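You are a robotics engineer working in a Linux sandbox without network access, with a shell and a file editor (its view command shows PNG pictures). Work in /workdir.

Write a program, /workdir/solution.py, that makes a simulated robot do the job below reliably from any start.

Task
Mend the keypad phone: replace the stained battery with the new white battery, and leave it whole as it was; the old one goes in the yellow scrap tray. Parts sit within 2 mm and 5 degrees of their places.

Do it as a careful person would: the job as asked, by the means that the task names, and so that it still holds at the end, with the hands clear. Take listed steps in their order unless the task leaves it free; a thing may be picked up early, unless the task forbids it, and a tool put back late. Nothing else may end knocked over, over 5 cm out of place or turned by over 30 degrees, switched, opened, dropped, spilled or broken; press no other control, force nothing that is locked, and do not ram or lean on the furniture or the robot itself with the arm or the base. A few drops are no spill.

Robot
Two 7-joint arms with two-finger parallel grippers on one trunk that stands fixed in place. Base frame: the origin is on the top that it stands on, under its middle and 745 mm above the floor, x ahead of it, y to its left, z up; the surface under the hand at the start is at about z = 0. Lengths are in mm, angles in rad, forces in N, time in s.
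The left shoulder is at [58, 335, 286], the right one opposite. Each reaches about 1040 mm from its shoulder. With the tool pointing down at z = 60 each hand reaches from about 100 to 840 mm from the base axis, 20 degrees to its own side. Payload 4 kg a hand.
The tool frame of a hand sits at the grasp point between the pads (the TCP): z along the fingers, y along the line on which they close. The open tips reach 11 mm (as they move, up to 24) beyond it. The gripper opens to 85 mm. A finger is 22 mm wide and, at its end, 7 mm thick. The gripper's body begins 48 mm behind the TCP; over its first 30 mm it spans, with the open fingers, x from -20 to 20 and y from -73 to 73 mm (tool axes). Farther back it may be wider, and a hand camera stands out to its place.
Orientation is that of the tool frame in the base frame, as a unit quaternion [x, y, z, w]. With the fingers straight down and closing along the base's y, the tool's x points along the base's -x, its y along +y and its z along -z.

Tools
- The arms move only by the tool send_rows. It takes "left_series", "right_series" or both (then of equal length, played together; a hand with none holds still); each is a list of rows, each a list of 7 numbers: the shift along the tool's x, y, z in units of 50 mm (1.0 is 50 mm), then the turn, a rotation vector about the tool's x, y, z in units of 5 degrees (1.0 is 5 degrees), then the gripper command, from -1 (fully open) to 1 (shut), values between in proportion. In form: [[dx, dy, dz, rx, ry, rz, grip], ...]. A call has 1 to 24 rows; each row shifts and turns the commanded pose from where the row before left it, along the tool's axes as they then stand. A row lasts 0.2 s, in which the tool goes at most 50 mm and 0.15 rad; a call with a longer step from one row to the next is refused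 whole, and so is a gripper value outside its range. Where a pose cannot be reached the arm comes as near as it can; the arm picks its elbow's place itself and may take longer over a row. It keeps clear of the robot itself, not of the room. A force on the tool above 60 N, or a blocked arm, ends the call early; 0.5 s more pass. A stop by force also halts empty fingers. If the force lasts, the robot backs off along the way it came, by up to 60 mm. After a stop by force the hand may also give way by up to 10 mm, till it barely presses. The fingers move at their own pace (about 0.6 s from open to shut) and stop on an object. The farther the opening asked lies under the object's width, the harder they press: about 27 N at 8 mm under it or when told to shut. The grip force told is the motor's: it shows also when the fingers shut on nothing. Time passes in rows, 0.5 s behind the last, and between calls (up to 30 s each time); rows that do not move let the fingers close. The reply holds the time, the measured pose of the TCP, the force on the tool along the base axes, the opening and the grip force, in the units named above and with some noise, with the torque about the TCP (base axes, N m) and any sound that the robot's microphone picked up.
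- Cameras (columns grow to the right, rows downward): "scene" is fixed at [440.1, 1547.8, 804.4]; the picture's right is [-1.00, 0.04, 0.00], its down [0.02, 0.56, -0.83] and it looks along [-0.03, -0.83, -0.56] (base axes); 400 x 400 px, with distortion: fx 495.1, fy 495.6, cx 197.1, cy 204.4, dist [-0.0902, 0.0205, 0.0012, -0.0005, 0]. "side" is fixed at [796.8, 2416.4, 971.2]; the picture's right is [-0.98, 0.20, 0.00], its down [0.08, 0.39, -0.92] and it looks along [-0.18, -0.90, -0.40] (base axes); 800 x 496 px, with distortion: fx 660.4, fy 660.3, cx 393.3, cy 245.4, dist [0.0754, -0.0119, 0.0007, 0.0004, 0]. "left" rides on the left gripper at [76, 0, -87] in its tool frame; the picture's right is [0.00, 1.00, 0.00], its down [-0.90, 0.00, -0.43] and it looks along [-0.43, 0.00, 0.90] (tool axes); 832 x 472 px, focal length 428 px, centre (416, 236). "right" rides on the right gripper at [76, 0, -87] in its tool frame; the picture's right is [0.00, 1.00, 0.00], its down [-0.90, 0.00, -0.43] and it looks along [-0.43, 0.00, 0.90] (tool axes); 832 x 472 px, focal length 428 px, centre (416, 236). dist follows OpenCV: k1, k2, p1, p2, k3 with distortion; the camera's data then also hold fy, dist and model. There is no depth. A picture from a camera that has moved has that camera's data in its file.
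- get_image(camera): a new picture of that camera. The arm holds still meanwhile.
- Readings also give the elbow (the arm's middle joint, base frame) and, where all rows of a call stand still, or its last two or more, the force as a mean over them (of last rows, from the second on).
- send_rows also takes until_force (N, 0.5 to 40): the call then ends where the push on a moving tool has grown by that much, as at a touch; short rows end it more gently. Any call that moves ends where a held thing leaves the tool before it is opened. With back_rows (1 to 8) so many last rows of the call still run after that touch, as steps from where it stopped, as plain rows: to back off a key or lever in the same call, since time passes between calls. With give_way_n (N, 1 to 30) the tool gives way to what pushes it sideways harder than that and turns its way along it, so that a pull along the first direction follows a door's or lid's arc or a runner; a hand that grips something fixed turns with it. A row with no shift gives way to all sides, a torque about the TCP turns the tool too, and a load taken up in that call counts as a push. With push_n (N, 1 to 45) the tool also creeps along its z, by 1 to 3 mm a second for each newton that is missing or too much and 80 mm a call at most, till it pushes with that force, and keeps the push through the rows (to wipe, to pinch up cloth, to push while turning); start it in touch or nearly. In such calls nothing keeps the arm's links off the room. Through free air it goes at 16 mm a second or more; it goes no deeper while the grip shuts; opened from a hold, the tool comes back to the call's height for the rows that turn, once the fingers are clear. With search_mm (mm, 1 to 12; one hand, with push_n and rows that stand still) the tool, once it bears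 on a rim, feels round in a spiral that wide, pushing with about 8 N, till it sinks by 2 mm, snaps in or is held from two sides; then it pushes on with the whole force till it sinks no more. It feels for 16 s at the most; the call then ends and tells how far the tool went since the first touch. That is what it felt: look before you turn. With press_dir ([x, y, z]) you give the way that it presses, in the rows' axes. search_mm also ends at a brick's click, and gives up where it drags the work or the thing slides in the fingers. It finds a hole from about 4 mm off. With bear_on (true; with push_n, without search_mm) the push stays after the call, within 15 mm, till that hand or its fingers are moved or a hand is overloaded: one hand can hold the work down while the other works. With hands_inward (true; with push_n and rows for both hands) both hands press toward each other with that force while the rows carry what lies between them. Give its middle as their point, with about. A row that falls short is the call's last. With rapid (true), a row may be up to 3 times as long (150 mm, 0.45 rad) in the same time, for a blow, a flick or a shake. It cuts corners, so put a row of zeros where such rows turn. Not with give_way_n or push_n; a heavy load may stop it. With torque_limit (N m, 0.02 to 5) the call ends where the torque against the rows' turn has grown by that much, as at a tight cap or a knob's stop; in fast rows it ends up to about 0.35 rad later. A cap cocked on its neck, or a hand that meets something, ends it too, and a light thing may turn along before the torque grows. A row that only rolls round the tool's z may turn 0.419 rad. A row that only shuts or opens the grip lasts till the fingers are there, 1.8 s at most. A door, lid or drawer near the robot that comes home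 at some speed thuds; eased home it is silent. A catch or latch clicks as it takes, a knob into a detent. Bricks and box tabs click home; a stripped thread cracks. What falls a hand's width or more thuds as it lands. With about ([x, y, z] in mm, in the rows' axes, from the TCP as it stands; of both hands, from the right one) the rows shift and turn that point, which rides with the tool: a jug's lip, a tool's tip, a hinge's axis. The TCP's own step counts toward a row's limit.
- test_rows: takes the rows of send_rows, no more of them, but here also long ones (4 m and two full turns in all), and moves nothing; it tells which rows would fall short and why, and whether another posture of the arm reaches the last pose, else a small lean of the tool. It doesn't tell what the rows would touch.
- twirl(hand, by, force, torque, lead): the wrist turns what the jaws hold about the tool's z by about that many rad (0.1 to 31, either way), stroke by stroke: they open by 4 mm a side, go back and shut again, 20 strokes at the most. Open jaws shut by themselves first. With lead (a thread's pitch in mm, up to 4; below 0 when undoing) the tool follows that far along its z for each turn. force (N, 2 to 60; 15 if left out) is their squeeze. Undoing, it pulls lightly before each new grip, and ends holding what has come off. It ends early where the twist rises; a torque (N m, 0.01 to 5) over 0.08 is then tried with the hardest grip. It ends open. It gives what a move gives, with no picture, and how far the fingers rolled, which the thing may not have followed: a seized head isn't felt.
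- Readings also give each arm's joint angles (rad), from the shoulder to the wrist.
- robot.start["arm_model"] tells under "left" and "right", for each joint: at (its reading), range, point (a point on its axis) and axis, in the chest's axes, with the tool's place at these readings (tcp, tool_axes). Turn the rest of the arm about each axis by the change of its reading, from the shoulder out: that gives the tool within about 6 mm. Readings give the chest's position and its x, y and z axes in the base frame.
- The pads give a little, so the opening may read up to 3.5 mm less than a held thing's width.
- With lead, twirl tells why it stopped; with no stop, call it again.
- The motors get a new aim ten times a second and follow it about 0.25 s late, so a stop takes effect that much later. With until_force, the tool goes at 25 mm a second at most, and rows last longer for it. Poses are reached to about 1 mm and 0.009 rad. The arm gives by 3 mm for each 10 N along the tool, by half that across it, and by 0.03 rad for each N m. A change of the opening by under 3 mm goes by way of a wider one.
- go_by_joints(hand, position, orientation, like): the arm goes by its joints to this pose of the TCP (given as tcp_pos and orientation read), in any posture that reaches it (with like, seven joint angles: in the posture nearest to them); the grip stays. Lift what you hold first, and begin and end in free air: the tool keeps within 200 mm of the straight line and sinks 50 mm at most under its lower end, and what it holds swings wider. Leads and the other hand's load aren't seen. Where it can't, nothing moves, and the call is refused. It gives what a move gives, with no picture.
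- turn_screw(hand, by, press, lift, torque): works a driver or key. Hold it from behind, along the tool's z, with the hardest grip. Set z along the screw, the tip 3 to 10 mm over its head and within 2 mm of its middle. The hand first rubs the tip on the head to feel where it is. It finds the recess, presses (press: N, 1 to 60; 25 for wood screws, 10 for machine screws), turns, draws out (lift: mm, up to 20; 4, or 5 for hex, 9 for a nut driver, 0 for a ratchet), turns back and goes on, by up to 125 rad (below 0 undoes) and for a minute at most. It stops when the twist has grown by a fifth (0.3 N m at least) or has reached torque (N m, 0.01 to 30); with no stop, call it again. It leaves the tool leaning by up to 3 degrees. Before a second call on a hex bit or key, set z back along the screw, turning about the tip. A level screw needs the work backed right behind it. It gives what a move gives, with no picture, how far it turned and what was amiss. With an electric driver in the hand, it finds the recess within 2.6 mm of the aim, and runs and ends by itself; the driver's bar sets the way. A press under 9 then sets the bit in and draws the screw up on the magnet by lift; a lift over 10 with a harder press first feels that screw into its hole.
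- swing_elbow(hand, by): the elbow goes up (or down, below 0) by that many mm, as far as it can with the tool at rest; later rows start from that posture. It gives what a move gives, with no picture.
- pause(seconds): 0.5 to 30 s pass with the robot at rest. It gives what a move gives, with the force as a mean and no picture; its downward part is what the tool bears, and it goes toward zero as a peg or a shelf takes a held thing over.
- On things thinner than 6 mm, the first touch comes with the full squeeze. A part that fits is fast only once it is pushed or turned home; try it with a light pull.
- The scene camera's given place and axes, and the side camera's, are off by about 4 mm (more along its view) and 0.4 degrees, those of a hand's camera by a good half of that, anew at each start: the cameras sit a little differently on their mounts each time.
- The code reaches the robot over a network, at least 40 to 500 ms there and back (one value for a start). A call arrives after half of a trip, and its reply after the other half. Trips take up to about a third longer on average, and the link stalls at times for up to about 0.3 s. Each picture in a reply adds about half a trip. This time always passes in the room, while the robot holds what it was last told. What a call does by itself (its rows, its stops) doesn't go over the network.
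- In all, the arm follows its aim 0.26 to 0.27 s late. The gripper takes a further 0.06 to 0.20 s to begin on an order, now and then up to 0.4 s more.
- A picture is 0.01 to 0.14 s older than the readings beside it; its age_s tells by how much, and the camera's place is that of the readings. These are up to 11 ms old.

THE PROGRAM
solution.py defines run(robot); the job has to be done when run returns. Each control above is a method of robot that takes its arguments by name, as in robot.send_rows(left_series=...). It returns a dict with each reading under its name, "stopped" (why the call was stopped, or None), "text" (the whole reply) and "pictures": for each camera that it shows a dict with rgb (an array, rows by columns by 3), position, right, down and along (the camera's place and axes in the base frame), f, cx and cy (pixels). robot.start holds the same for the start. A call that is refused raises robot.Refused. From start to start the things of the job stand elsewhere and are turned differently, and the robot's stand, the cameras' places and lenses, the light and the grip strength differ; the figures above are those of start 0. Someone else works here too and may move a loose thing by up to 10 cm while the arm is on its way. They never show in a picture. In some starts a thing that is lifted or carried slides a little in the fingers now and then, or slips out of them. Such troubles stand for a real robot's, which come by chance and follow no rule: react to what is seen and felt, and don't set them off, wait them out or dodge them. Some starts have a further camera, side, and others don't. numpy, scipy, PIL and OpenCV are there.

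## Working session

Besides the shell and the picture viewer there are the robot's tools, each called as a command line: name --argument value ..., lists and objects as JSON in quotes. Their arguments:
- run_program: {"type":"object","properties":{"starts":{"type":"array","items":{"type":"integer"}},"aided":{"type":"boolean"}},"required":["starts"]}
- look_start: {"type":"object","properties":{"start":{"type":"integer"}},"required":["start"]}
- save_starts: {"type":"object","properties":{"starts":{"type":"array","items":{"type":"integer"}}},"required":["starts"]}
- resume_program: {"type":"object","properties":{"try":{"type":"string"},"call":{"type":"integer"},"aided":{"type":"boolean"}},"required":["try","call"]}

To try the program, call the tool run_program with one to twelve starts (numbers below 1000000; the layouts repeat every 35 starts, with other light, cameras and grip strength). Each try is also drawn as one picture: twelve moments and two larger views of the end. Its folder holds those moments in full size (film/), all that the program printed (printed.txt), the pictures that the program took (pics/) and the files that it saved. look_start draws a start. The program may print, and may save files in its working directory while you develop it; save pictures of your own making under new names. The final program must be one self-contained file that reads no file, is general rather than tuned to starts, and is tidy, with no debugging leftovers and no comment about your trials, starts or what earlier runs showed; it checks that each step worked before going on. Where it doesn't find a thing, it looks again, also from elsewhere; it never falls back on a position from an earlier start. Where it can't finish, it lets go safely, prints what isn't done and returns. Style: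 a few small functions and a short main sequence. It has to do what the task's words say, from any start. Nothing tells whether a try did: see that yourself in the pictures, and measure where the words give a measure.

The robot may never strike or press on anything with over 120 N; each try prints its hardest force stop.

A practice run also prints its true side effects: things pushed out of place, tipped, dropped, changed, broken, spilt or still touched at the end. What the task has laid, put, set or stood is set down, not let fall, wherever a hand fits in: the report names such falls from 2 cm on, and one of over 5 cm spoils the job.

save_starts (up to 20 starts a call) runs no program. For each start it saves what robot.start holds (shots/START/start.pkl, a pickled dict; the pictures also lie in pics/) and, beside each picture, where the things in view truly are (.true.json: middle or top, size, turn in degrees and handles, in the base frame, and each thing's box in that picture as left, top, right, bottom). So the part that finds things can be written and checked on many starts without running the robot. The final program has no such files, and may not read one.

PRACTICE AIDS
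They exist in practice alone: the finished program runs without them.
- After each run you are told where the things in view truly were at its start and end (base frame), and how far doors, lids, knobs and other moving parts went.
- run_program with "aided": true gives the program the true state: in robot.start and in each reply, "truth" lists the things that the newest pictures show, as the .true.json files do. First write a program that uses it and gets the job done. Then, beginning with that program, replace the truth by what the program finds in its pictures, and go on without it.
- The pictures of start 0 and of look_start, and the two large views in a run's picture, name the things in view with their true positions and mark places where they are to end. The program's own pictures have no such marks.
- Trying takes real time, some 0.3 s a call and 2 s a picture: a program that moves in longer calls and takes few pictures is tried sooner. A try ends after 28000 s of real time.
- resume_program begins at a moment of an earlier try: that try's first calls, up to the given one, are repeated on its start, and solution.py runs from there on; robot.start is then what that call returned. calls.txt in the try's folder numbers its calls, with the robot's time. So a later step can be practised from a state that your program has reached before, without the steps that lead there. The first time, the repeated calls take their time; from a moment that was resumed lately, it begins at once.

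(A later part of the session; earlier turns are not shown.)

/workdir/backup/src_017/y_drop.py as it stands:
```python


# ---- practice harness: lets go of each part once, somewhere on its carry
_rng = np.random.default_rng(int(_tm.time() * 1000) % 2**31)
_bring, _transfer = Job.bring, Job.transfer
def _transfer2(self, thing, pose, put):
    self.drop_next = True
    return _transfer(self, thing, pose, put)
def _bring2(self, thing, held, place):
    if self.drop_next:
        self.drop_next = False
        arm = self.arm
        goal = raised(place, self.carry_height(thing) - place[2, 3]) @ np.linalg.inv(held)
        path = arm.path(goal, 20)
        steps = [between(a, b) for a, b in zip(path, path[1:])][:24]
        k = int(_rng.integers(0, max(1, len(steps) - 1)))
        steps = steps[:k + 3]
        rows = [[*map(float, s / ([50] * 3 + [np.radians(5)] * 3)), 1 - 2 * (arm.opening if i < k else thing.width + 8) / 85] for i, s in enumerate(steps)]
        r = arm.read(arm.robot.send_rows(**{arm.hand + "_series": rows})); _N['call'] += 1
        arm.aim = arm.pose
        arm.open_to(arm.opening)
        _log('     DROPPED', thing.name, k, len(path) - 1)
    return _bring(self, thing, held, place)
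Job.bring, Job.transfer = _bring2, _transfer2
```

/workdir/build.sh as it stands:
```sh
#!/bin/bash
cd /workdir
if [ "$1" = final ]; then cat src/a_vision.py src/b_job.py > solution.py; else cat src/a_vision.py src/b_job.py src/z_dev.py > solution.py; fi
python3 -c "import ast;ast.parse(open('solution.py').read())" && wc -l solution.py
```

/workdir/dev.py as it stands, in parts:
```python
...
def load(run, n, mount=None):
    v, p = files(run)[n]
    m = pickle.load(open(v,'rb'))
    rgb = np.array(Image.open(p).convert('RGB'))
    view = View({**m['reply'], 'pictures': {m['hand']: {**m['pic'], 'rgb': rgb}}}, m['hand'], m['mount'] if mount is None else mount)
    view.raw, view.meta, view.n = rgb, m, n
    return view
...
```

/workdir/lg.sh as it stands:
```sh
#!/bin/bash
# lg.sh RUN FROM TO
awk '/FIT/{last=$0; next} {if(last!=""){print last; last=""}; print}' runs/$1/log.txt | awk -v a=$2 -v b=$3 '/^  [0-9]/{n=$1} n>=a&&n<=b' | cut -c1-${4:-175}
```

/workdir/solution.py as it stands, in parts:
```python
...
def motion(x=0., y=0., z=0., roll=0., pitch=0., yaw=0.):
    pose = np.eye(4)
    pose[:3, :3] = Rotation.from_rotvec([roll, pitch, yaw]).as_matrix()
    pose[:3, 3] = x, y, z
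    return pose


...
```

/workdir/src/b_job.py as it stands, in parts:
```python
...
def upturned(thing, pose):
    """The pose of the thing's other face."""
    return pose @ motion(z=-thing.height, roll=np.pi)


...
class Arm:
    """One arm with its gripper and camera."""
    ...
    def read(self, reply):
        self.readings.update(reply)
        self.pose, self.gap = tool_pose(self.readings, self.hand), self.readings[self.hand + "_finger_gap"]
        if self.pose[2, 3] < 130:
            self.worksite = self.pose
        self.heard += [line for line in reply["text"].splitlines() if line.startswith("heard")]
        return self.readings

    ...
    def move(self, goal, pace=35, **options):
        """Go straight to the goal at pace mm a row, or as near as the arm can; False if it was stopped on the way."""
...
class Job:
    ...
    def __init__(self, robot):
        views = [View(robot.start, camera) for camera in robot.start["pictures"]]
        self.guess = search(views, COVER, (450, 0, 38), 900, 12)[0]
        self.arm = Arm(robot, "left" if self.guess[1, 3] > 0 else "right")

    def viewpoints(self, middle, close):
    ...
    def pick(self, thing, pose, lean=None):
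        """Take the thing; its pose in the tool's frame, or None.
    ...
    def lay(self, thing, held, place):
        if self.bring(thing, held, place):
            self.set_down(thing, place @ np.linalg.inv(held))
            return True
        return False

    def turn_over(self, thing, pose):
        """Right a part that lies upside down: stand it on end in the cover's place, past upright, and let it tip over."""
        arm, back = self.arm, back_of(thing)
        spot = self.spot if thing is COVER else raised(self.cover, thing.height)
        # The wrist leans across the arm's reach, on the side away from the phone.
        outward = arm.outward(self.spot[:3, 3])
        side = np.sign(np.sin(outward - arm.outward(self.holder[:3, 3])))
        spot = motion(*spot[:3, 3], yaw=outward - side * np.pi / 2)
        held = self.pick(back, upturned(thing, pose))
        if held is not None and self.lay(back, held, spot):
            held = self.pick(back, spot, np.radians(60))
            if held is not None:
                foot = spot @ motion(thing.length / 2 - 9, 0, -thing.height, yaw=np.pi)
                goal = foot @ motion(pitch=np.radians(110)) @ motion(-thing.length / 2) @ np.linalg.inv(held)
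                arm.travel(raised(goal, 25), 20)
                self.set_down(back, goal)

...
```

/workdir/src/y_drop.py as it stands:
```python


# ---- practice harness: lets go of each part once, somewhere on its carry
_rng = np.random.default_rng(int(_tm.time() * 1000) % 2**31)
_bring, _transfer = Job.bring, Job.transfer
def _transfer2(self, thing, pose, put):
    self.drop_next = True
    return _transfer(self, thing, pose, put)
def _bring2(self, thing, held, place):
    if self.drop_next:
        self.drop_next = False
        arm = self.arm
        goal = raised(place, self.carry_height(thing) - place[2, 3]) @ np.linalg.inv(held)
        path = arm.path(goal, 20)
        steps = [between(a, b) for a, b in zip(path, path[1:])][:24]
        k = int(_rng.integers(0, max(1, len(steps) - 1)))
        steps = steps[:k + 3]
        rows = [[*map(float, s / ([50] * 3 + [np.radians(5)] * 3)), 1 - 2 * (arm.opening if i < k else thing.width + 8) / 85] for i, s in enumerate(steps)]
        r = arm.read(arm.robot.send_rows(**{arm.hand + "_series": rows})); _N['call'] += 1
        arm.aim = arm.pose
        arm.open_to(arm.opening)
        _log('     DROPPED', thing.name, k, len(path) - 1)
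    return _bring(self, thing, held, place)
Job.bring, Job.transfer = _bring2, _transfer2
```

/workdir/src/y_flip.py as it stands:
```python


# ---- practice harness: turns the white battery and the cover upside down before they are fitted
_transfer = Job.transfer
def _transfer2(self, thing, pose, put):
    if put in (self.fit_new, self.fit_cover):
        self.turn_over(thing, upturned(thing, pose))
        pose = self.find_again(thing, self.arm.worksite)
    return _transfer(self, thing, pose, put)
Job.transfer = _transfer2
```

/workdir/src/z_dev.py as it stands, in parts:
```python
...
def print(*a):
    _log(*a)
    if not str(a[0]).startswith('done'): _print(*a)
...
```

```bash
cd /workdir && python3 - <<'E'
import pickle,glob,numpy as np
for s in range(35):
    d=pickle.load(open(f'shots/{s}/start.pkl','rb'))
    print(s, d['left_tcp_pos'], d['right_tcp_pos'], d['left_orientation'], d['right_orientation'], list(d['pictures']))
E
```

```text
0 [383.5, 571.7, 343.4] [369.6, 71.1, 220.2] [0.0, 1.0, 0.0, 0.0] [0.0, 1.0, 0.0, 0.0] ['scene', 'right', 'left', 'side']
1 [375.7, -12.8, 264.6] [412.1, -629.6, 291.4] [0.0, 1.0, 0.0, 0.0] [0.0, 1.0, 0.0, 0.0] ['scene', 'right', 'left', 'side']
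2 [427.8, 458.6, 290.7] [370.7, 65.2, 220.3] [0.0, 1.0, 0.0, 0.0] [0.0, 1.0, 0.0, 0.0] ['scene', 'right', 'left', 'side']
3 [409.4, 475.0, 279.3] [374.1, 39.0, 288.6] [0.0, 1.0, 0.0, 0.0] [0.0, 1.0, 0.0, 0.0] ['scene', 'right', 'left', 'side']
4 [427.7, 489.8, 302.5] [373.9, 41.7, 280.6] [0.0, 1.0, 0.0, 0.0] [0.0, 1.0, 0.0, 0.0] ['scene', 'right', 'left', 'side']
5 [454.9, 493.2, 314.5] [376.3, 3.1, 248.8] [0.0, 1.0, 0.0, 0.0] [0.0, 1.0, 0.0, 0.0] ['scene', 'right', 'left', 'side']
6 [535.4, -96.4, 249.4] [436.9, -612.7, 285.3] [0.0, 1.0, 0.0, 0.0] [0.0, 1.0, 0.0, 0.0] ['scene', 'right', 'left', 'side']
7 [451.2, 601.9, 245.5] [369.3, 72.1, 350.3] [0.0, 1.0, 0.0, 0.0] [0.0, 1.0, 0.001, 0.0] ['scene', 'right', 'left', 'side']
8 [447.8, 620.2, 283.6] [375.7, 20.3, 242.5] [0.0, 1.0, 0.0, 0.0] [0.0, 1.0, 0.0, 0.0] ['scene', 'right', 'left', 'side']
9 [429.1, 608.7, 246.3] [375.1, 28.0, 252.6] [0.0, 1.0, 0.0, 0.0] [0.0, 1.0, 0.0, 0.0] ['scene', 'right', 'left', 'side']
10 [372.8, 504.1, 344.6] [376.1, 6.3, 349.5] [0.0, 1.0, 0.0, 0.0] [0.0, 1.0, 0.0, 0.0] ['scene', 'right', 'left', 'side']
11 [455.4, 547.8, 252.2] [451.9, 85.2, 242.3] [0.0, 1.0, 0.0, 0.0] [0.0, 1.0, 0.0, 0.0] ['scene', 'right', 'left', 'side']
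12 [454.5, 515.6, 318.0] [372.3, 54.5, 270.0] [0.0, 1.0, 0.0, 0.0] [0.0, 1.0, 0.0, 0.0] ['scene', 'right', 'left', 'side']
13 [438.1, 472.8, 327.5] [371.0, 63.2, 250.9] [0.0, 1.0, 0.0, 0.0] [0.0, 1.0, 0.0, 0.0] ['scene', 'right', 'left', 'side']
14 [436.6, 568.2, 262.0] [372.4, 52.4, 296.6] [0.0, 1.0, 0.0, 0.0] [0.0, 1.0, 0.0, 0.0] ['scene', 'right', 'left', 'side']
15 [406.7, 618.3, 305.9] [374.3, 37.7, 302.5] [0.0, 1.0, 0.0, 0.0] [0.0, 1.0, 0.001, -0.001] ['scene', 'right', 'left', 'side']
16 [441.7, 489.7, 249.7] [374.6, 37.6, 292.0] [0.0, 1.0, 0.0, 0.0] [0.0, 1.0, 0.0, 0.0] ['scene', 'right', 'left', 'side']
17 [422.2, 570.3, 262.2] [374.2, 37.9, 262.9] [0.0, 1.0, 0.0, 0.0] [0.0, 1.0, 0.0, 0.0] ['scene', 'right', 'left', 'side']
18 [465.6, 551.8, 278.7] [373.3, 46.9, 307.9] [0.0, 1.0, 0.0, 0.0] [0.0, 1.0, 0.0, 0.0] ['scene', 'right', 'left', 'side']
19 [472.8, 551.8, 339.7] [376.3, 7.9, 247.8] [0.0, 1.0, 0.001, 0.001] [0.0, 1.0, 0.0, 0.0] ['scene', 'right', 'left', 'side']
20 [433.7, 541.6, 324.6] [374.9, 33.8, 280.0] [0.0, 1.0, 0.0, 0.0] [0.0, 1.0, 0.0, 0.0] ['scene', 'right', 'left', 'side']
21 [414.6, 621.5, 264.4] [375.7, 19.3, 341.5] [0.0, 1.0, 0.0, 0.0] [0.0, 1.0, 0.0, 0.0] ['scene', 'right', 'left', 'side']
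22 [449.4, 639.8, 276.3] [374.6, 32.9, 273.9] [0.0, 1.0, 0.0, 0.0] [0.0, 1.0, 0.0, 0.0] ['scene', 'right', 'left', 'side']
23 [414.7, 471.2, 272.2] [376.1, 4.8, 315.5] [0.0, 1.0, 0.0, 0.0] [0.0, 1.0, 0.0, 0.0] ['scene', 'right', 'left', 'side']
24 [389.6, 491.3, 310.0] [376.3, 0.5, 332.2] [0.0, 1.0, 0.0, 0.0] [0.0, 1.0, 0.0, 0.0] ['scene', 'right', 'left', 'side']
25 [442.5, 513.7, 348.9] [376.1, 2.9, 339.1] [0.0, 1.0, 0.0, 0.0] [0.0, 1.0, 0.0, 0.0] ['scene', 'right', 'left', 'side']
26 [441.1, 583.6, 301.8] [372.4, 52.8, 295.1] [0.0, 1.0, 0.0, 0.0] [0.0, 1.0, 0.0, 0.0] ['scene', 'right', 'left', 'side']
27 [429.1, 463.2, 312.3] [372.9, 48.1, 266.4] [0.0, 1.0, 0.0, 0.0] [0.0, 1.0, 0.0, 0.0] ['scene', 'right', 'left', 'side']
28 [469.6, 599.6, 268.6] [371.2, 60.4, 333.0] [0.0, 1.0, 0.0, 0.0] [0.0, 1.0, 0.001, -0.001] ['scene', 'right', 'left', 'side']
29 [443.8, 607.8, 250.2] [374.3, 38.1, 290.8] [0.0, 1.0, 0.0, 0.0] [0.0, 1.0, 0.0, 0.0] ['scene', 'right', 'left', 'side']
30 [420.1, 648.6, 309.9] [376.0, 9.2, 244.7] [0.0, 1.0, 0.001, 0.0] [0.0, 1.0, 0.0, 0.0] ['scene', 'right', 'left', 'side']
31 [461.2, 594.6, 280.9] [451.0, 90.9, 294.4] [0.0, 1.0, 0.0, 0.0] [0.0, 1.0, 0.0, 0.0] ['scene', 'right', 'left', 'side']
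32 [424.1, 621.5, 318.0] [375.9, 15.6, 309.6] [0.0, 1.0, 0.0, 0.0] [0.0, 1.0, 0.001, 0.0] ['scene', 'right', 'left', 'side']
33 [406.3, 477.8, 312.5] [376.0, 16.6, 342.8] [0.0, 1.0, 0.0, 0.0] [0.0, 1.0, 0.0, 0.0] ['scene', 'right', 'left', 'side']
34 [479.6, 579.9, 253.5] [376.3, 6.8, 303.5] [0.0, 1.0, 0.0, 0.0] [0.0, 1.0, 0.0, 0.0] ['scene', 'right', 'left', 'side']
```

```bash
cd /workdir && python3 - <<'E'
p='src/b_job.py'
s=open(p).read()
s=s.replace('''        self.arm = Arm(robot, "left" if self.guess[1, 3] > 0 else "right")
''','''        self.arm, self.idle = (Arm(robot, hand) for hand in (("left", "right") if self.guess[1, 3] > 0 else ("right", "left")))
        x, y, z = self.idle.shoulder - self.idle.pose[:3, 3]
        self.out_of_the_way = motion(x / 3, y / 3, z + 100) @ self.idle.pose
''')
s=s.replace('''        held = self.pick(back, upturned(thing, pose))
        if held is not None and self.lay(back, held, spot):
''','''        self.idle.move(self.out_of_the_way)
        held = self.pick(back, upturned(thing, pose))
        if held is not None and self.lay(back, held, spot):
''')
open(p,'w').write(s)
E
./build.sh && cat src/y_flip.py >> solution.py
```

```text
881 solution.py
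```

run_program --starts '[6,1,9]' --aided true

```text
start 6: the program ran to its end; ended at 528 s after 304 calls; force stops 0; side effects: none; picture: runs/020_start6/film.png
truly, at the start (base frame, mm): white battery middle [813.0, -454.0, 16.0], turned 125.0 degrees; keypad phone middle [626.0, -428.0, 30.0], turned 135.0 degrees; red battery cover middle [626.0, -428.0, 35.0], turned 135.0 degrees; yellow scrap tray top [502.0, -290.0, 4.0], turned 135.0 degrees; battery leaflet middle [457.0, -624.0, 133.0], turned 115.0 degrees; scrap tray middle [502.0, -290.0, 14.0], turned 135.0 degrees; iron phone holder middle [626.0, -428.0, 15.0], turned 135.0 degrees
truly, at the end (base frame, mm): white battery middle [620.0, -421.0, 34.0], turned 135.0 degrees; keypad phone middle [626.0, -428.0, 30.0], turned 135.0 degrees; red battery cover middle [626.0, -428.0, 35.0], turned 135.0 degrees; stained battery middle [501.0, -290.0, 7.0], turned 135.0 degrees; yellow scrap tray top [502.0, -290.0, 4.0], turned 135.0 degrees; iron phone holder middle [626.0, -428.0, 15.0], turned 135.0 degrees; scrap tray middle [502.0, -290.0, 14.0], turned 135.0 degrees; battery rest middle [813.0, -454.0, 7.0], turned 125.0 degrees; battery leaflet middle [457.0, -624.0, 133.0], turned 115.0 degrees; small yellow plug middle [875.0, -736.0, 4.0], turned 135.0 degrees

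start 1: the program ran to its end; ended at 406 s after 213 calls; force stops 0; side effects: none; picture: runs/020_start1/film.png
truly, at the start (base frame, mm): white battery middle [773.0, -441.0, 16.0], turned 132.0 degrees; keypad phone middle [625.0, -428.0, 30.0], turned 135.0 degrees; red battery cover middle [625.0, -428.0, 35.0], turned 135.0 degrees; yellow scrap tray top [502.0, -290.0, 4.0], turned 135.0 degrees; battery leaflet middle [452.0, -606.0, 133.0], turned 119.0 degrees; scrap tray middle [502.0, -290.0, 14.0], turned 135.0 degrees; iron phone holder middle [625.0, -428.0, 15.0], turned 135.0 degrees
truly, at the end (base frame, mm): white battery middle [619.0, -422.0, 34.0], turned 135.0 degrees; keypad phone middle [625.0, -428.0, 30.0], turned 135.0 degrees; red battery cover middle [625.0, -428.0, 35.0], turned 135.0 degrees; stained battery middle [503.0, -291.0, 7.0], turned 135.0 degrees; yellow scrap tray top [502.0, -290.0, 4.0], turned 135.0 degrees; iron phone holder middle [625.0, -428.0, 15.0], turned 135.0 degrees; battery rest middle [773.0, -441.0, 7.0], turned 132.0 degrees; scrap tray middle [502.0, -290.0, 14.0], turned 135.0 degrees; battery leaflet middle [452.0, -606.0, 133.0], turned 119.0 degrees; small yellow plug middle [875.0, -736.0, 4.0], turned 135.0 degrees

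start 9: the program ran to its end; ended at 376 s after 205 calls; force stops 0; side effects: none; picture: runs/020_start9/film.png
truly, at the start (base frame, mm): white battery middle [479.0, 714.0, 16.0], turned -105.0 degrees; keypad phone middle [463.0, 520.0, 30.0], turned -135.0 degrees; red battery cover middle [463.0, 520.0, 35.0], turned -135.0 degrees; yellow scrap tray top [325.0, 396.0, 4.0], turned -135.0 degrees; iron phone holder middle [463.0, 520.0, 15.0], turned -135.0 degrees; battery rest middle [479.0, 714.0, 7.0], turned -105.0 degrees; scrap tray middle [325.0, 396.0, 14.0], turned -135.0 degrees; battery leaflet middle [706.0, 363.0, 133.0], turned -119.0 degrees; small yellow plug middle [771.0, 769.0, 4.0], turned -135.0 degrees
truly, at the end (base frame, mm): white battery middle [457.0, 513.0, 34.0], turned -135.0 degrees; keypad phone middle [463.0, 520.0, 30.0], turned -135.0 degrees; red battery cover middle [463.0, 520.0, 35.0], turned -135.0 degrees; stained battery middle [325.0, 398.0, 7.0], turned -135.0 degrees; yellow scrap tray top [325.0, 396.0, 4.0], turned -135.0 degrees; iron phone holder middle [463.0, 520.0, 15.0], turned -135.0 degrees; scrap tray middle [325.0, 396.0, 14.0], turned -135.0 degrees; battery rest middle [479.0, 714.0, 7.0], turned -105.0 degrees; battery leaflet middle [706.0, 363.0, 133.0], turned -119.0 degrees; small yellow plug middle [771.0, 769.0, 4.0], turned -135.0 degrees
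```

```bash
cd /workdir && python3 scan.py 020 && grep -n "turn_over" runs/020_start6/log.txt | grep -v LOOK | head -80 | cut -c1-200
```

```text
1 | | | 106:TIPPED 108:AGAIN 112:UPSIDEDOWN-w 147:TIPPED 149:AGAIN 169:in-w | 185:AGAIN 203:in-c | [213]
6 | | | 100:TIPPED 102:AGAIN 106:UPSIDEDOWN-w 141:TIPPED 143:AGAIN 161:in-w | 204:TIPPED 206:AGAIN 210:UPSIDEDOWN-c 226:LOST 227:AGAIN 231:UPSIDEDOWN-c 273:TIPPED 275:AGAIN 294:in-c | [304]
9 | | | 100:TIPPED 102:AGAIN 106:UPSIDEDOWN-w 139:TIPPED 141:AGAIN 161:in-w | 175:AGAIN 195:in-c | [205]
93:  68 t136.0 turn_over n8 379.8 48.0 385.6 0.1 0.1 -180.0 f 1 gap 85.3 
94:  69 t137.5 open_to<pick<turn_over n1 500.7 -290.5 70.0 0.1 0.0 -44.7 f 0 gap 48.2 
95:  70 t138.5 travel<close_in<pick<turn_over n1 500.0 -289.5 89.5 0.1 0.0 -44.7 f 1 gap 48.2 
96:  71 t141.3 travel<close_in<pick<turn_over n10 801.9 -441.0 92.3 0.4 -17.7 -54.8 f 1 gap 48.2 
99:  73 t144.4 feel<close_in<pick<turn_over n9 805.0 -444.7 54.2 0.2 -16.2 -54.8 f 1 gap 48.2 
105:  75 t147.0 feel<close_in<pick<turn_over n6 806.6 -445.4 38.5 -0.1 -14.0 -54.7 f 1 gap 48.2 
111:  77 t149.4 open_to<lift<pick<turn_over n1 806.8 -445.3 39.0 -0.0 -14.0 -54.7 f 1 gap 34.0 
112:  78 t151.0 feel<lift<pick<turn_over n4 806.6 -444.9 45.6 -0.0 -14.0 -54.7 f 1 gap 34.0 
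113:  79 t152.4 lift<pick<turn_over n3 806.1 -445.6 72.4 -0.0 -14.0 -54.7 f 1 gap 34.0 
114:  80 t155.2 travel<bring<lay<turn_over n10 678.9 -303.3 72.4 0.2 -14.1 -88.2 f 1 gap 34.0 
115:  81 t157.6 feel<set_down<lay<turn_over n8 678.0 -304.7 38.7 0.3 -14.0 -88.2 f 1 gap 34.0 
116:  82 t159.8 feel<set_down<lay<turn_over n10 678.5 -304.6 33.0 0.3 -14.0 -88.2 f 0 gap 34.0 ['stopped in row 7 TOUCH']
117:  83 t160.9 open_to<let_go<set_down<lay<turn_over n1 678.5 -304.5 32.9 0.3 -14.0 -88.2 f 1 gap 46.0 
118:  84 t162.3 let_go<set_down<lay<turn_over n3 678.7 -304.3 72.4 0.3 -14.0 -88.2 f 0 gap 46.0 
119:  85 t163.8 open_to<pick<turn_over n1 678.7 -304.2 72.0 0.3 -14.0 -88.2 f 0 gap 48.1 
120:  86 t164.8 travel<close_in<pick<turn_over n1 678.0 -304.0 78.9 0.3 -14.0 -88.2 f 2 gap 48.1 
121:  87 t166.9 travel<close_in<pick<turn_over n6 679.6 -284.9 79.8 -0.5 -59.8 -87.7 f 1 gap 48.1 
124:  89 t170.1 feel<close_in<pick<turn_over n9 678.8 -287.0 41.4 -0.7 -59.9 -87.4 f 1 gap 48.1 
127:  91 t172.6 feel<close_in<pick<turn_over n6 677.8 -287.9 27.7 0.1 -60.1 -88.2 f 0 gap 48.1 
130:  93 t174.4 open_to<lift<pick<turn_over n1 678.2 -287.7 28.5 0.3 -60.3 -88.2 f 3 gap 34.1 
131:  94 t176.0 feel<lift<pick<turn_over n4 677.4 -287.4 34.8 0.2 -60.0 -88.0 f 1 gap 34.1 
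132:  95 t177.4 lift<pick<turn_over n3 676.9 -288.0 69.9 0.0 -60.0 -88.0 f 2 gap 34.1 
133:  96 t178.4 travel<turn_over n1 676.9 -287.8 75.8 0.2 -60.0 -88.0 f 1 gap 34.1 
134:  97 t184.0 travel<turn_over n24 677.6 -298.0 75.2 -0.5 49.7 91.3 f 1 gap 34.1 
135:  98 t185.6 feel<set_down<turn_over n4 676.8 -297.7 57.5 -0.6 49.8 91.2 f 1 gap 34.1 
136:  99 t187.6 feel<set_down<turn_over n10 677.3 -297.7 53.4 -0.6 49.8 91.2 f 0 gap 34.1 ['stopped in row 6 TOUCH']
137:  100 t189.3 open_to<let_go<set_down<turn_over n1 676.7 -296.2 53.4 0.1 49.7 91.9 f 1 gap 46.0 
138:  101 t190.8 let_go<set_down<turn_over n3 677.1 -297.6 93.0 0.1 49.5 91.8 f 1 gap 46.0 
148:  107 t203.8 turn_over n1 380.5 47.5 385.3 0.0 0.0 180.0 f 1 gap 85.3 
149:  108 t205.4 open_to<pick<turn_over n1 677.6 -296.3 169.8 0.3 -2.9 49.3 f 0 gap 48.0 
150:  109 t207.4 travel<close_in<pick<turn_over n6 676.5 -296.2 168.9 0.1 0.1 92.8 f 1 gap 48.0 
151:  110 t208.8 travel<close_in<pick<turn_over n3 673.9 -293.3 79.4 0.2 0.2 92.6 f 1 gap 48.0 
154:  112 t211.7 feel<close_in<pick<turn_over n8 676.1 -295.6 42.6 0.2 0.2 92.6 f 1 gap 48.0 
157:  114 t214.2 feel<close_in<pick<turn_over n6 676.6 -295.7 30.1 0.2 0.2 92.6 f 1 gap 48.0 
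158:  115 t215.2 feel<settle<close_in<pick<turn_over n1 677.3 -297.1 30.4 0.1 0.1 92.6 f 0 gap 48.0 
161:  117 t216.9 open_to<lift<pick<turn_over n1 677.3 -296.9 30.7 0.1 0.1 92.6 f 1 gap 34.1 
162:  118 t218.5 feel<lift<pick<turn_over n4 676.8 -298.2 37.2 0.1 0.1 92.6 f 1 gap 34.1 
163:  119 t219.9 lift<pick<turn_over n3 677.4 -298.5 70.5 0.1 0.1 92.6 f 1 gap 34.1 
164:  120 t225.2 travel<bring<lay<turn_over n23 679.0 -315.1 71.3 0.0 0.5 -88.1 f 0 gap 34.1 
165:  121 t227.6 feel<set_down<lay<turn_over n8 678.8 -312.8 36.5 -0.2 0.5 -88.2 f 0 gap 34.1 
166:  122 t229.9 feel<set_down<lay<turn_over n10 678.8 -313.8 30.4 0.0 0.5 -88.2 f 1 gap 34.1 ['stopped in row 7 TOUCH']
167:  123 t231.6 open_to<let_go<set_down<lay<turn_over n1 678.3 -313.6 30.6 0.0 0.5 -88.2 f 1 gap 46.1 
168:  124 t233.0 let_go<set_down<lay<turn_over n3 678.8 -316.1 70.1 0.0 0.5 -88.2 f 1 gap 46.1 
169:  125 t234.5 open_to<pick<turn_over n1 678.9 -316.0 69.7 0.0 0.5 -88.2 f 1 gap 48.1 
170:  126 t235.5 travel<close_in<pick<turn_over n1 678.7 -315.7 76.6 0.0 0.5 -88.2 f 1 gap 48.1 
171:  127 t238.1 travel<close_in<pick<turn_over n8 679.4 -288.2 79.8 0.8 -60.1 -88.8 f 1 gap 48.1 
174:  129 t241.3 feel<close_in<pick<turn_over n9 677.9 -286.9 40.8 0.0 -60.5 -87.8 f 1 gap 48.1 
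177:  131 t243.8 feel<close_in<pick<turn_over n6 677.6 -287.2 27.5 0.3 -60.1 -87.9 f 2 gap 48.1 
178:  132 t245.0 feel<settle<close_in<pick<turn_over n1 677.5 -285.8 27.1 -0.7 -60.0 -87.0 f 2 gap 48.1 
181:  134 t246.7 open_to<lift<pick<turn_over n1 677.8 -285.4 28.3 0.1 -60.3 -87.6 f 5 gap 34.0 
182:  135 t248.2 feel<lift<pick<turn_over n4 678.9 -286.3 33.1 0.3 -60.2 -87.7 f 1 gap 34.0 
183:  136 t249.8 lift<pick<turn_over n4 675.9 -287.6 70.2 0.1 -60.2 -87.7 f 1 gap 34.0 
184:  137 t250.8 travel<turn_over n1 675.3 -287.2 76.3 0.1 -60.2 -87.7 f 1 gap 34.0 
185:  138 t256.4 travel<turn_over n24 677.2 -297.5 78.0 -0.0 49.3 91.9 f 1 gap 34.0 
186:  139 t258.2 feel<set_down<turn_over n5 677.4 -297.6 59.5 -0.1 49.3 91.6 f 1 gap 34.0 
187:  140 t260.3 feel<set_down<turn_over n11 676.8 -297.5 55.2 0.3 49.8 91.9 f 0 gap 34.0 ['stopped in row 6 TOUCH']
188:  141 t261.5 open_to<let_go<set_down<turn_over n1 676.6 -298.2 55.1 0.3 49.8 91.9 f 1 gap 46.1 
189:  142 t263.1 let_go<set_down<turn_over n3 675.7 -298.6 95.2 0.2 49.8 92.0 f 1 gap 46.1 
236:  170 t314.3 turn_over n1 380.5 47.5 385.4 0.0 0.0 180.0 f 1 gap 85.3 
237:  171 t315.5 open_to<pick<turn_over n1 619.7 -421.3 94.2 -0.1 -0.0 -45.2 f 1 gap 59.9 
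238:  172 t317.1 travel<close_in<pick<turn_over n4 678.8 -314.4 93.2 -0.4 -0.0 -45.2 f 1 gap 59.9 
239:  173 t318.1 travel<close_in<pick<turn_over n1 679.1 -314.7 73.2 0.0 0.0 -45.2 f 0 gap 59.9 
242:  175 t321.2 feel<close_in<pick<turn_over n9 683.7 -315.5 36.2 -0.1 -0.0 -45.2 f 0 gap 59.9 
245:  177 t323.7 feel<close_in<pick<turn_over n6 683.5 -315.6 21.9 -0.1 -0.0 -45.2 f 0 gap 59.9 
246:  178 t324.7 feel<settle<close_in<pick<turn_over n1 683.4 -315.7 23.3 -0.1 -0.0 -45.2 f 1 gap 59.9 
249:  180 t326.3 open_to<lift<pick<turn_over n1 683.3 -315.7 23.0 -0.1 -0.0 -45.2 f 1 gap 45.8 
250:  181 t327.9 feel<lift<pick<turn_over n4 684.6 -315.9 30.7 0.0 0.0 -45.2 f 1 gap 45.8 
251:  182 t329.4 lift<pick<turn_over n4 683.4 -316.4 71.5 -0.1 -0.0 -45.2 f 1 gap 45.8 
252:  183 t331.5 travel<bring<lay<turn_over n6 678.6 -314.6 70.7 0.2 -0.0 -88.1 f 1 gap 45.8 
253:  184 t334.1 feel<set_down<lay<turn_over n9 678.1 -314.5 29.6 0.3 -0.0 -88.1 f 1 gap 45.8 
254:  185 t336.3 feel<set_down<lay<turn_over n10 678.3 -315.1 23.1 0.2 -0.0 -88.1 f 1 gap 45.8 ['stopped in row 8 TOUCH']
255:  186 t338.1 open_to<let_go<set_down<lay<turn_over n1 678.1 -315.6 23.2 0.1 0.1 -88.4 f 0 gap 58.3 
256:  187 t339.5 let_go<set_down<lay<turn_over n3 677.4 -315.3 63.7 0.1 0.1 -88.4 f 1 gap 58.3 
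257:  188 t341.0 open_to<pick<turn_over n1 677.6 -315.3 63.9 0.1 0.1 -88.4 f 1 gap 60.4 
258:  189 t342.1 travel<close_in<pick<turn_over n1 677.5 -315.3 71.6 0.1 0.1 -88.4 f 0 gap 60.4 
259:  190 t344.5 travel<close_in<pick<turn_over n8 678.2 -288.0 72.3 -0.3 -60.0 -88.1 f 1 gap 60.4 
262:  192 t347.6 feel<close_in<pick<turn_over n9 677.2 -289.1 36.0 -0.6 -59.8 -87.8 f 1 gap 60.4 
265:  194 t350.0 feel<close_in<pick<turn_over n6 675.7 -288.9 20.9 -0.6 -59.8 -87.8 f 1 gap 60.4 
266:  195 t351.0 feel<settle<close_in<pick<turn_over n1 677.1 -288.6 22.0 0.5 -60.0 -88.8 f 1 gap 60.4 
269:  197 t352.9 open_to<lift<pick<turn_over n1 677.1 -288.1 21.9 0.5 -60.0 -88.8 f 0 gap 46.1 
```

View /workdir/runs/020_start6/film.png

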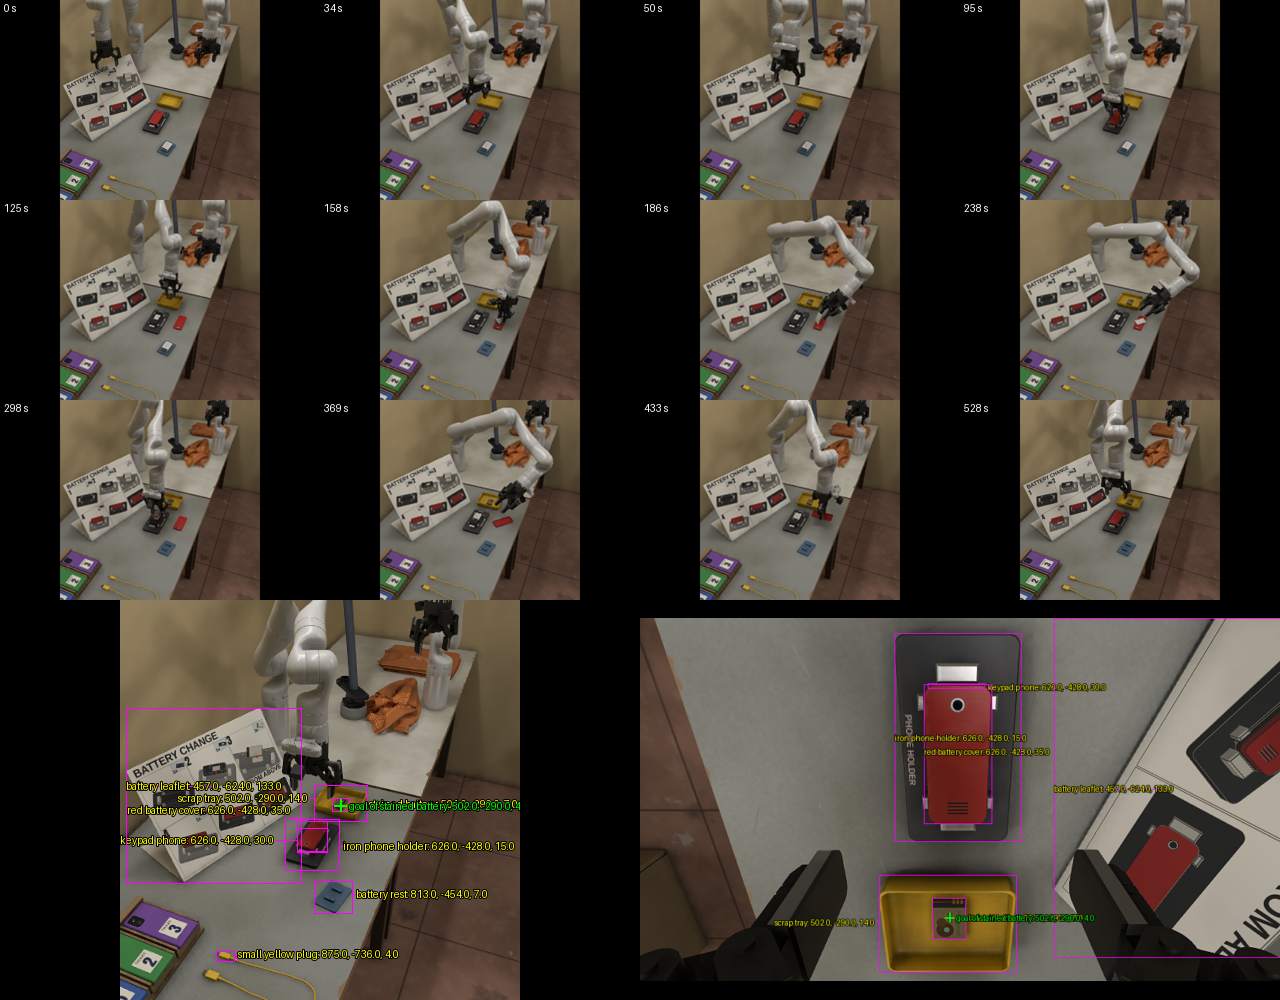

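```bash
cd /workdir && ./lg.sh 020_start9 168 182 190; ./lg.sh 020_start6 218 232 190
```

```text
  168 t321.6 let_go<set_down<insert<fit_new n3 457.0 512.8 93.6 0.0 -0.3 44.8 f 1 gap 46.0 
  169 LOOK is_seated<insert<fit_new 
     FIT white battery [169] free4 match 1.00 [457.35 513.32 37.04 0.00 0.00 44.85] TRUE [457.0, 513.0, 34.0] -135.0 0
     SEATED white battery True [456.76 513.43 36.89 0.00 0.00 45.05]
done: fit the white battery
  170 t323.3 turn_over n1 272.8 -93.4 386.4 0.0 0.0 180.0 f 1 gap 85.0 
  171 t324.5 open_to<pick<turn_over n1 456.9 512.9 93.5 0.3 -0.4 45.0 f 0 gap 60.0 
  172 t326.1 travel<close_in<pick<turn_over n4 351.4 575.2 93.2 0.0 -0.5 45.2 f 1 gap 60.0 
  173 t327.2 travel<close_in<pick<turn_over n1 351.7 576.6 73.6 0.3 -0.2 45.0 f 1 gap 60.0 
  174 LOOK close_in<pick<turn_over 
     FIT cover [174] free6 match 0.42 [341.91 567.73 7.14 4.33 0.32 44.93] TRUE [317.0, 544.0, 4.0] -135.0 0
  175 t329.5 travel<find<find_again n3 352.2 574.5 171.4 0.3 -0.5 45.0 f 0 gap 60.0 
  176 t331.7 travel<find<find_again n7 350.4 575.2 170.5 0.2 -3.0 -6.1 f 1 gap 60.0 
  177 LOOK find<find_again 
  178 t335.5 travel<find<find_again n12 351.3 574.9 170.9 -0.1 -3.2 85.9 f 1 gap 60.0 
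  179 LOOK find<find_again 
     FIT cover [177, 179] free4 match 1.00 [284.23 516.90 5.90 0.00 0.00 45.30] TRUE [285.0, 517.0, 4.0] -135.0 0
     FOUND cover [284.23 516.90 5.90 0.00 0.00 45.30] TRUE [285.0, 517.0, 4.0] -135.0 0
  180 t340.6 open_to<pick n1 351.2 574.7 170.7 0.0 -3.2 85.6 f 0 gap 60.0 
  181 t342.8 travel<close_in<pick n6 282.6 515.7 170.2 0.1 -0.3 45.5 f 0 gap 60.0 
  182 t344.2 travel<close_in<pick n3 285.4 514.9 74.3 0.1 -0.0 45.6 f 1 gap 60.0 
  218 t392.1 feel<close_in<pick<turn_over n7 678.4 -298.8 24.0 0.0 0.0 92.1 f 1 gap 60.2 
  219 t393.0 feel<settle<close_in<pick<turn_over n1 679.3 -299.3 23.9 0.0 0.0 92.1 f 0 gap 60.2 
  220 t394.0 feel<settle<close_in<pick<turn_over n1 679.4 -299.2 24.0 0.0 0.0 92.1 f 1 gap 60.2 
  221 t395.1 feel<settle<close_in<pick<turn_over n1 679.8 -298.2 23.0 0.2 -0.0 92.1 f 1 gap 60.2 
  222 LOOK close_in<pick<turn_over 
     FIT cover [222] free4 match 1.00 [679.50 -298.23 7.23 0.00 0.00 92.06] TRUE [680.0, -298.0, 4.0] 92.0 180
  223 t396.9 open_to<lift<pick<turn_over n1 680.0 -298.4 23.1 0.0 0.0 92.1 f 1 gap 46.1 
  224 t398.6 feel<lift<pick<turn_over n4 679.0 -298.1 29.7 0.0 0.0 92.1 f 1 gap 46.1 
  225 t400.2 lift<pick<turn_over n4 679.4 -299.0 68.4 0.0 0.0 92.1 f 1 gap 46.1 
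  226 t402.5 travel<bring<lay<turn_over n23 678.4 -301.9 69.4 0.3 0.0 43.1 f 1 gap 34.4 ['stopped in row 8 (right hand): the held thing left the tool; the commanded pose is now the measured 
  227 t403.9 travel<find<find_again n3 679.2 -303.2 169.2 0.2 -0.1 43.1 f 1 gap 34.4 
  228 t407.1 travel<find<find_again n12 679.1 -301.6 169.7 -0.1 -2.8 -43.0 f 1 gap 34.4 
  229 LOOK find<find_again 
  230 t410.9 travel<find<find_again n12 678.3 -302.4 169.0 0.2 -2.7 48.6 f 1 gap 34.4 
  231 LOOK find<find_again 
     FIT cover [229, 231] free3 match 1.00 [684.93 -306.93 7.44 0.00 0.00 47.36] TRUE [685.0, -307.0, 4.0] 47.0 180
     FOUND cover [684.93 -306.93 0.44 180.00 0.00 47.36] TRUE [685.0, -307.0, 4.0] 47.0 180
  232 t413.3 turn_over n1 380.5 47.5 385.3 0.0 0.0 180.0 f 1 gap 85.3 
```

```bash
cd /workdir && mkdir -p backup/src_020 && cp src/*.py backup/src_020/ && ./build.sh && cat src/y_drop.py >> solution.py
```

```text
881 solution.py
```

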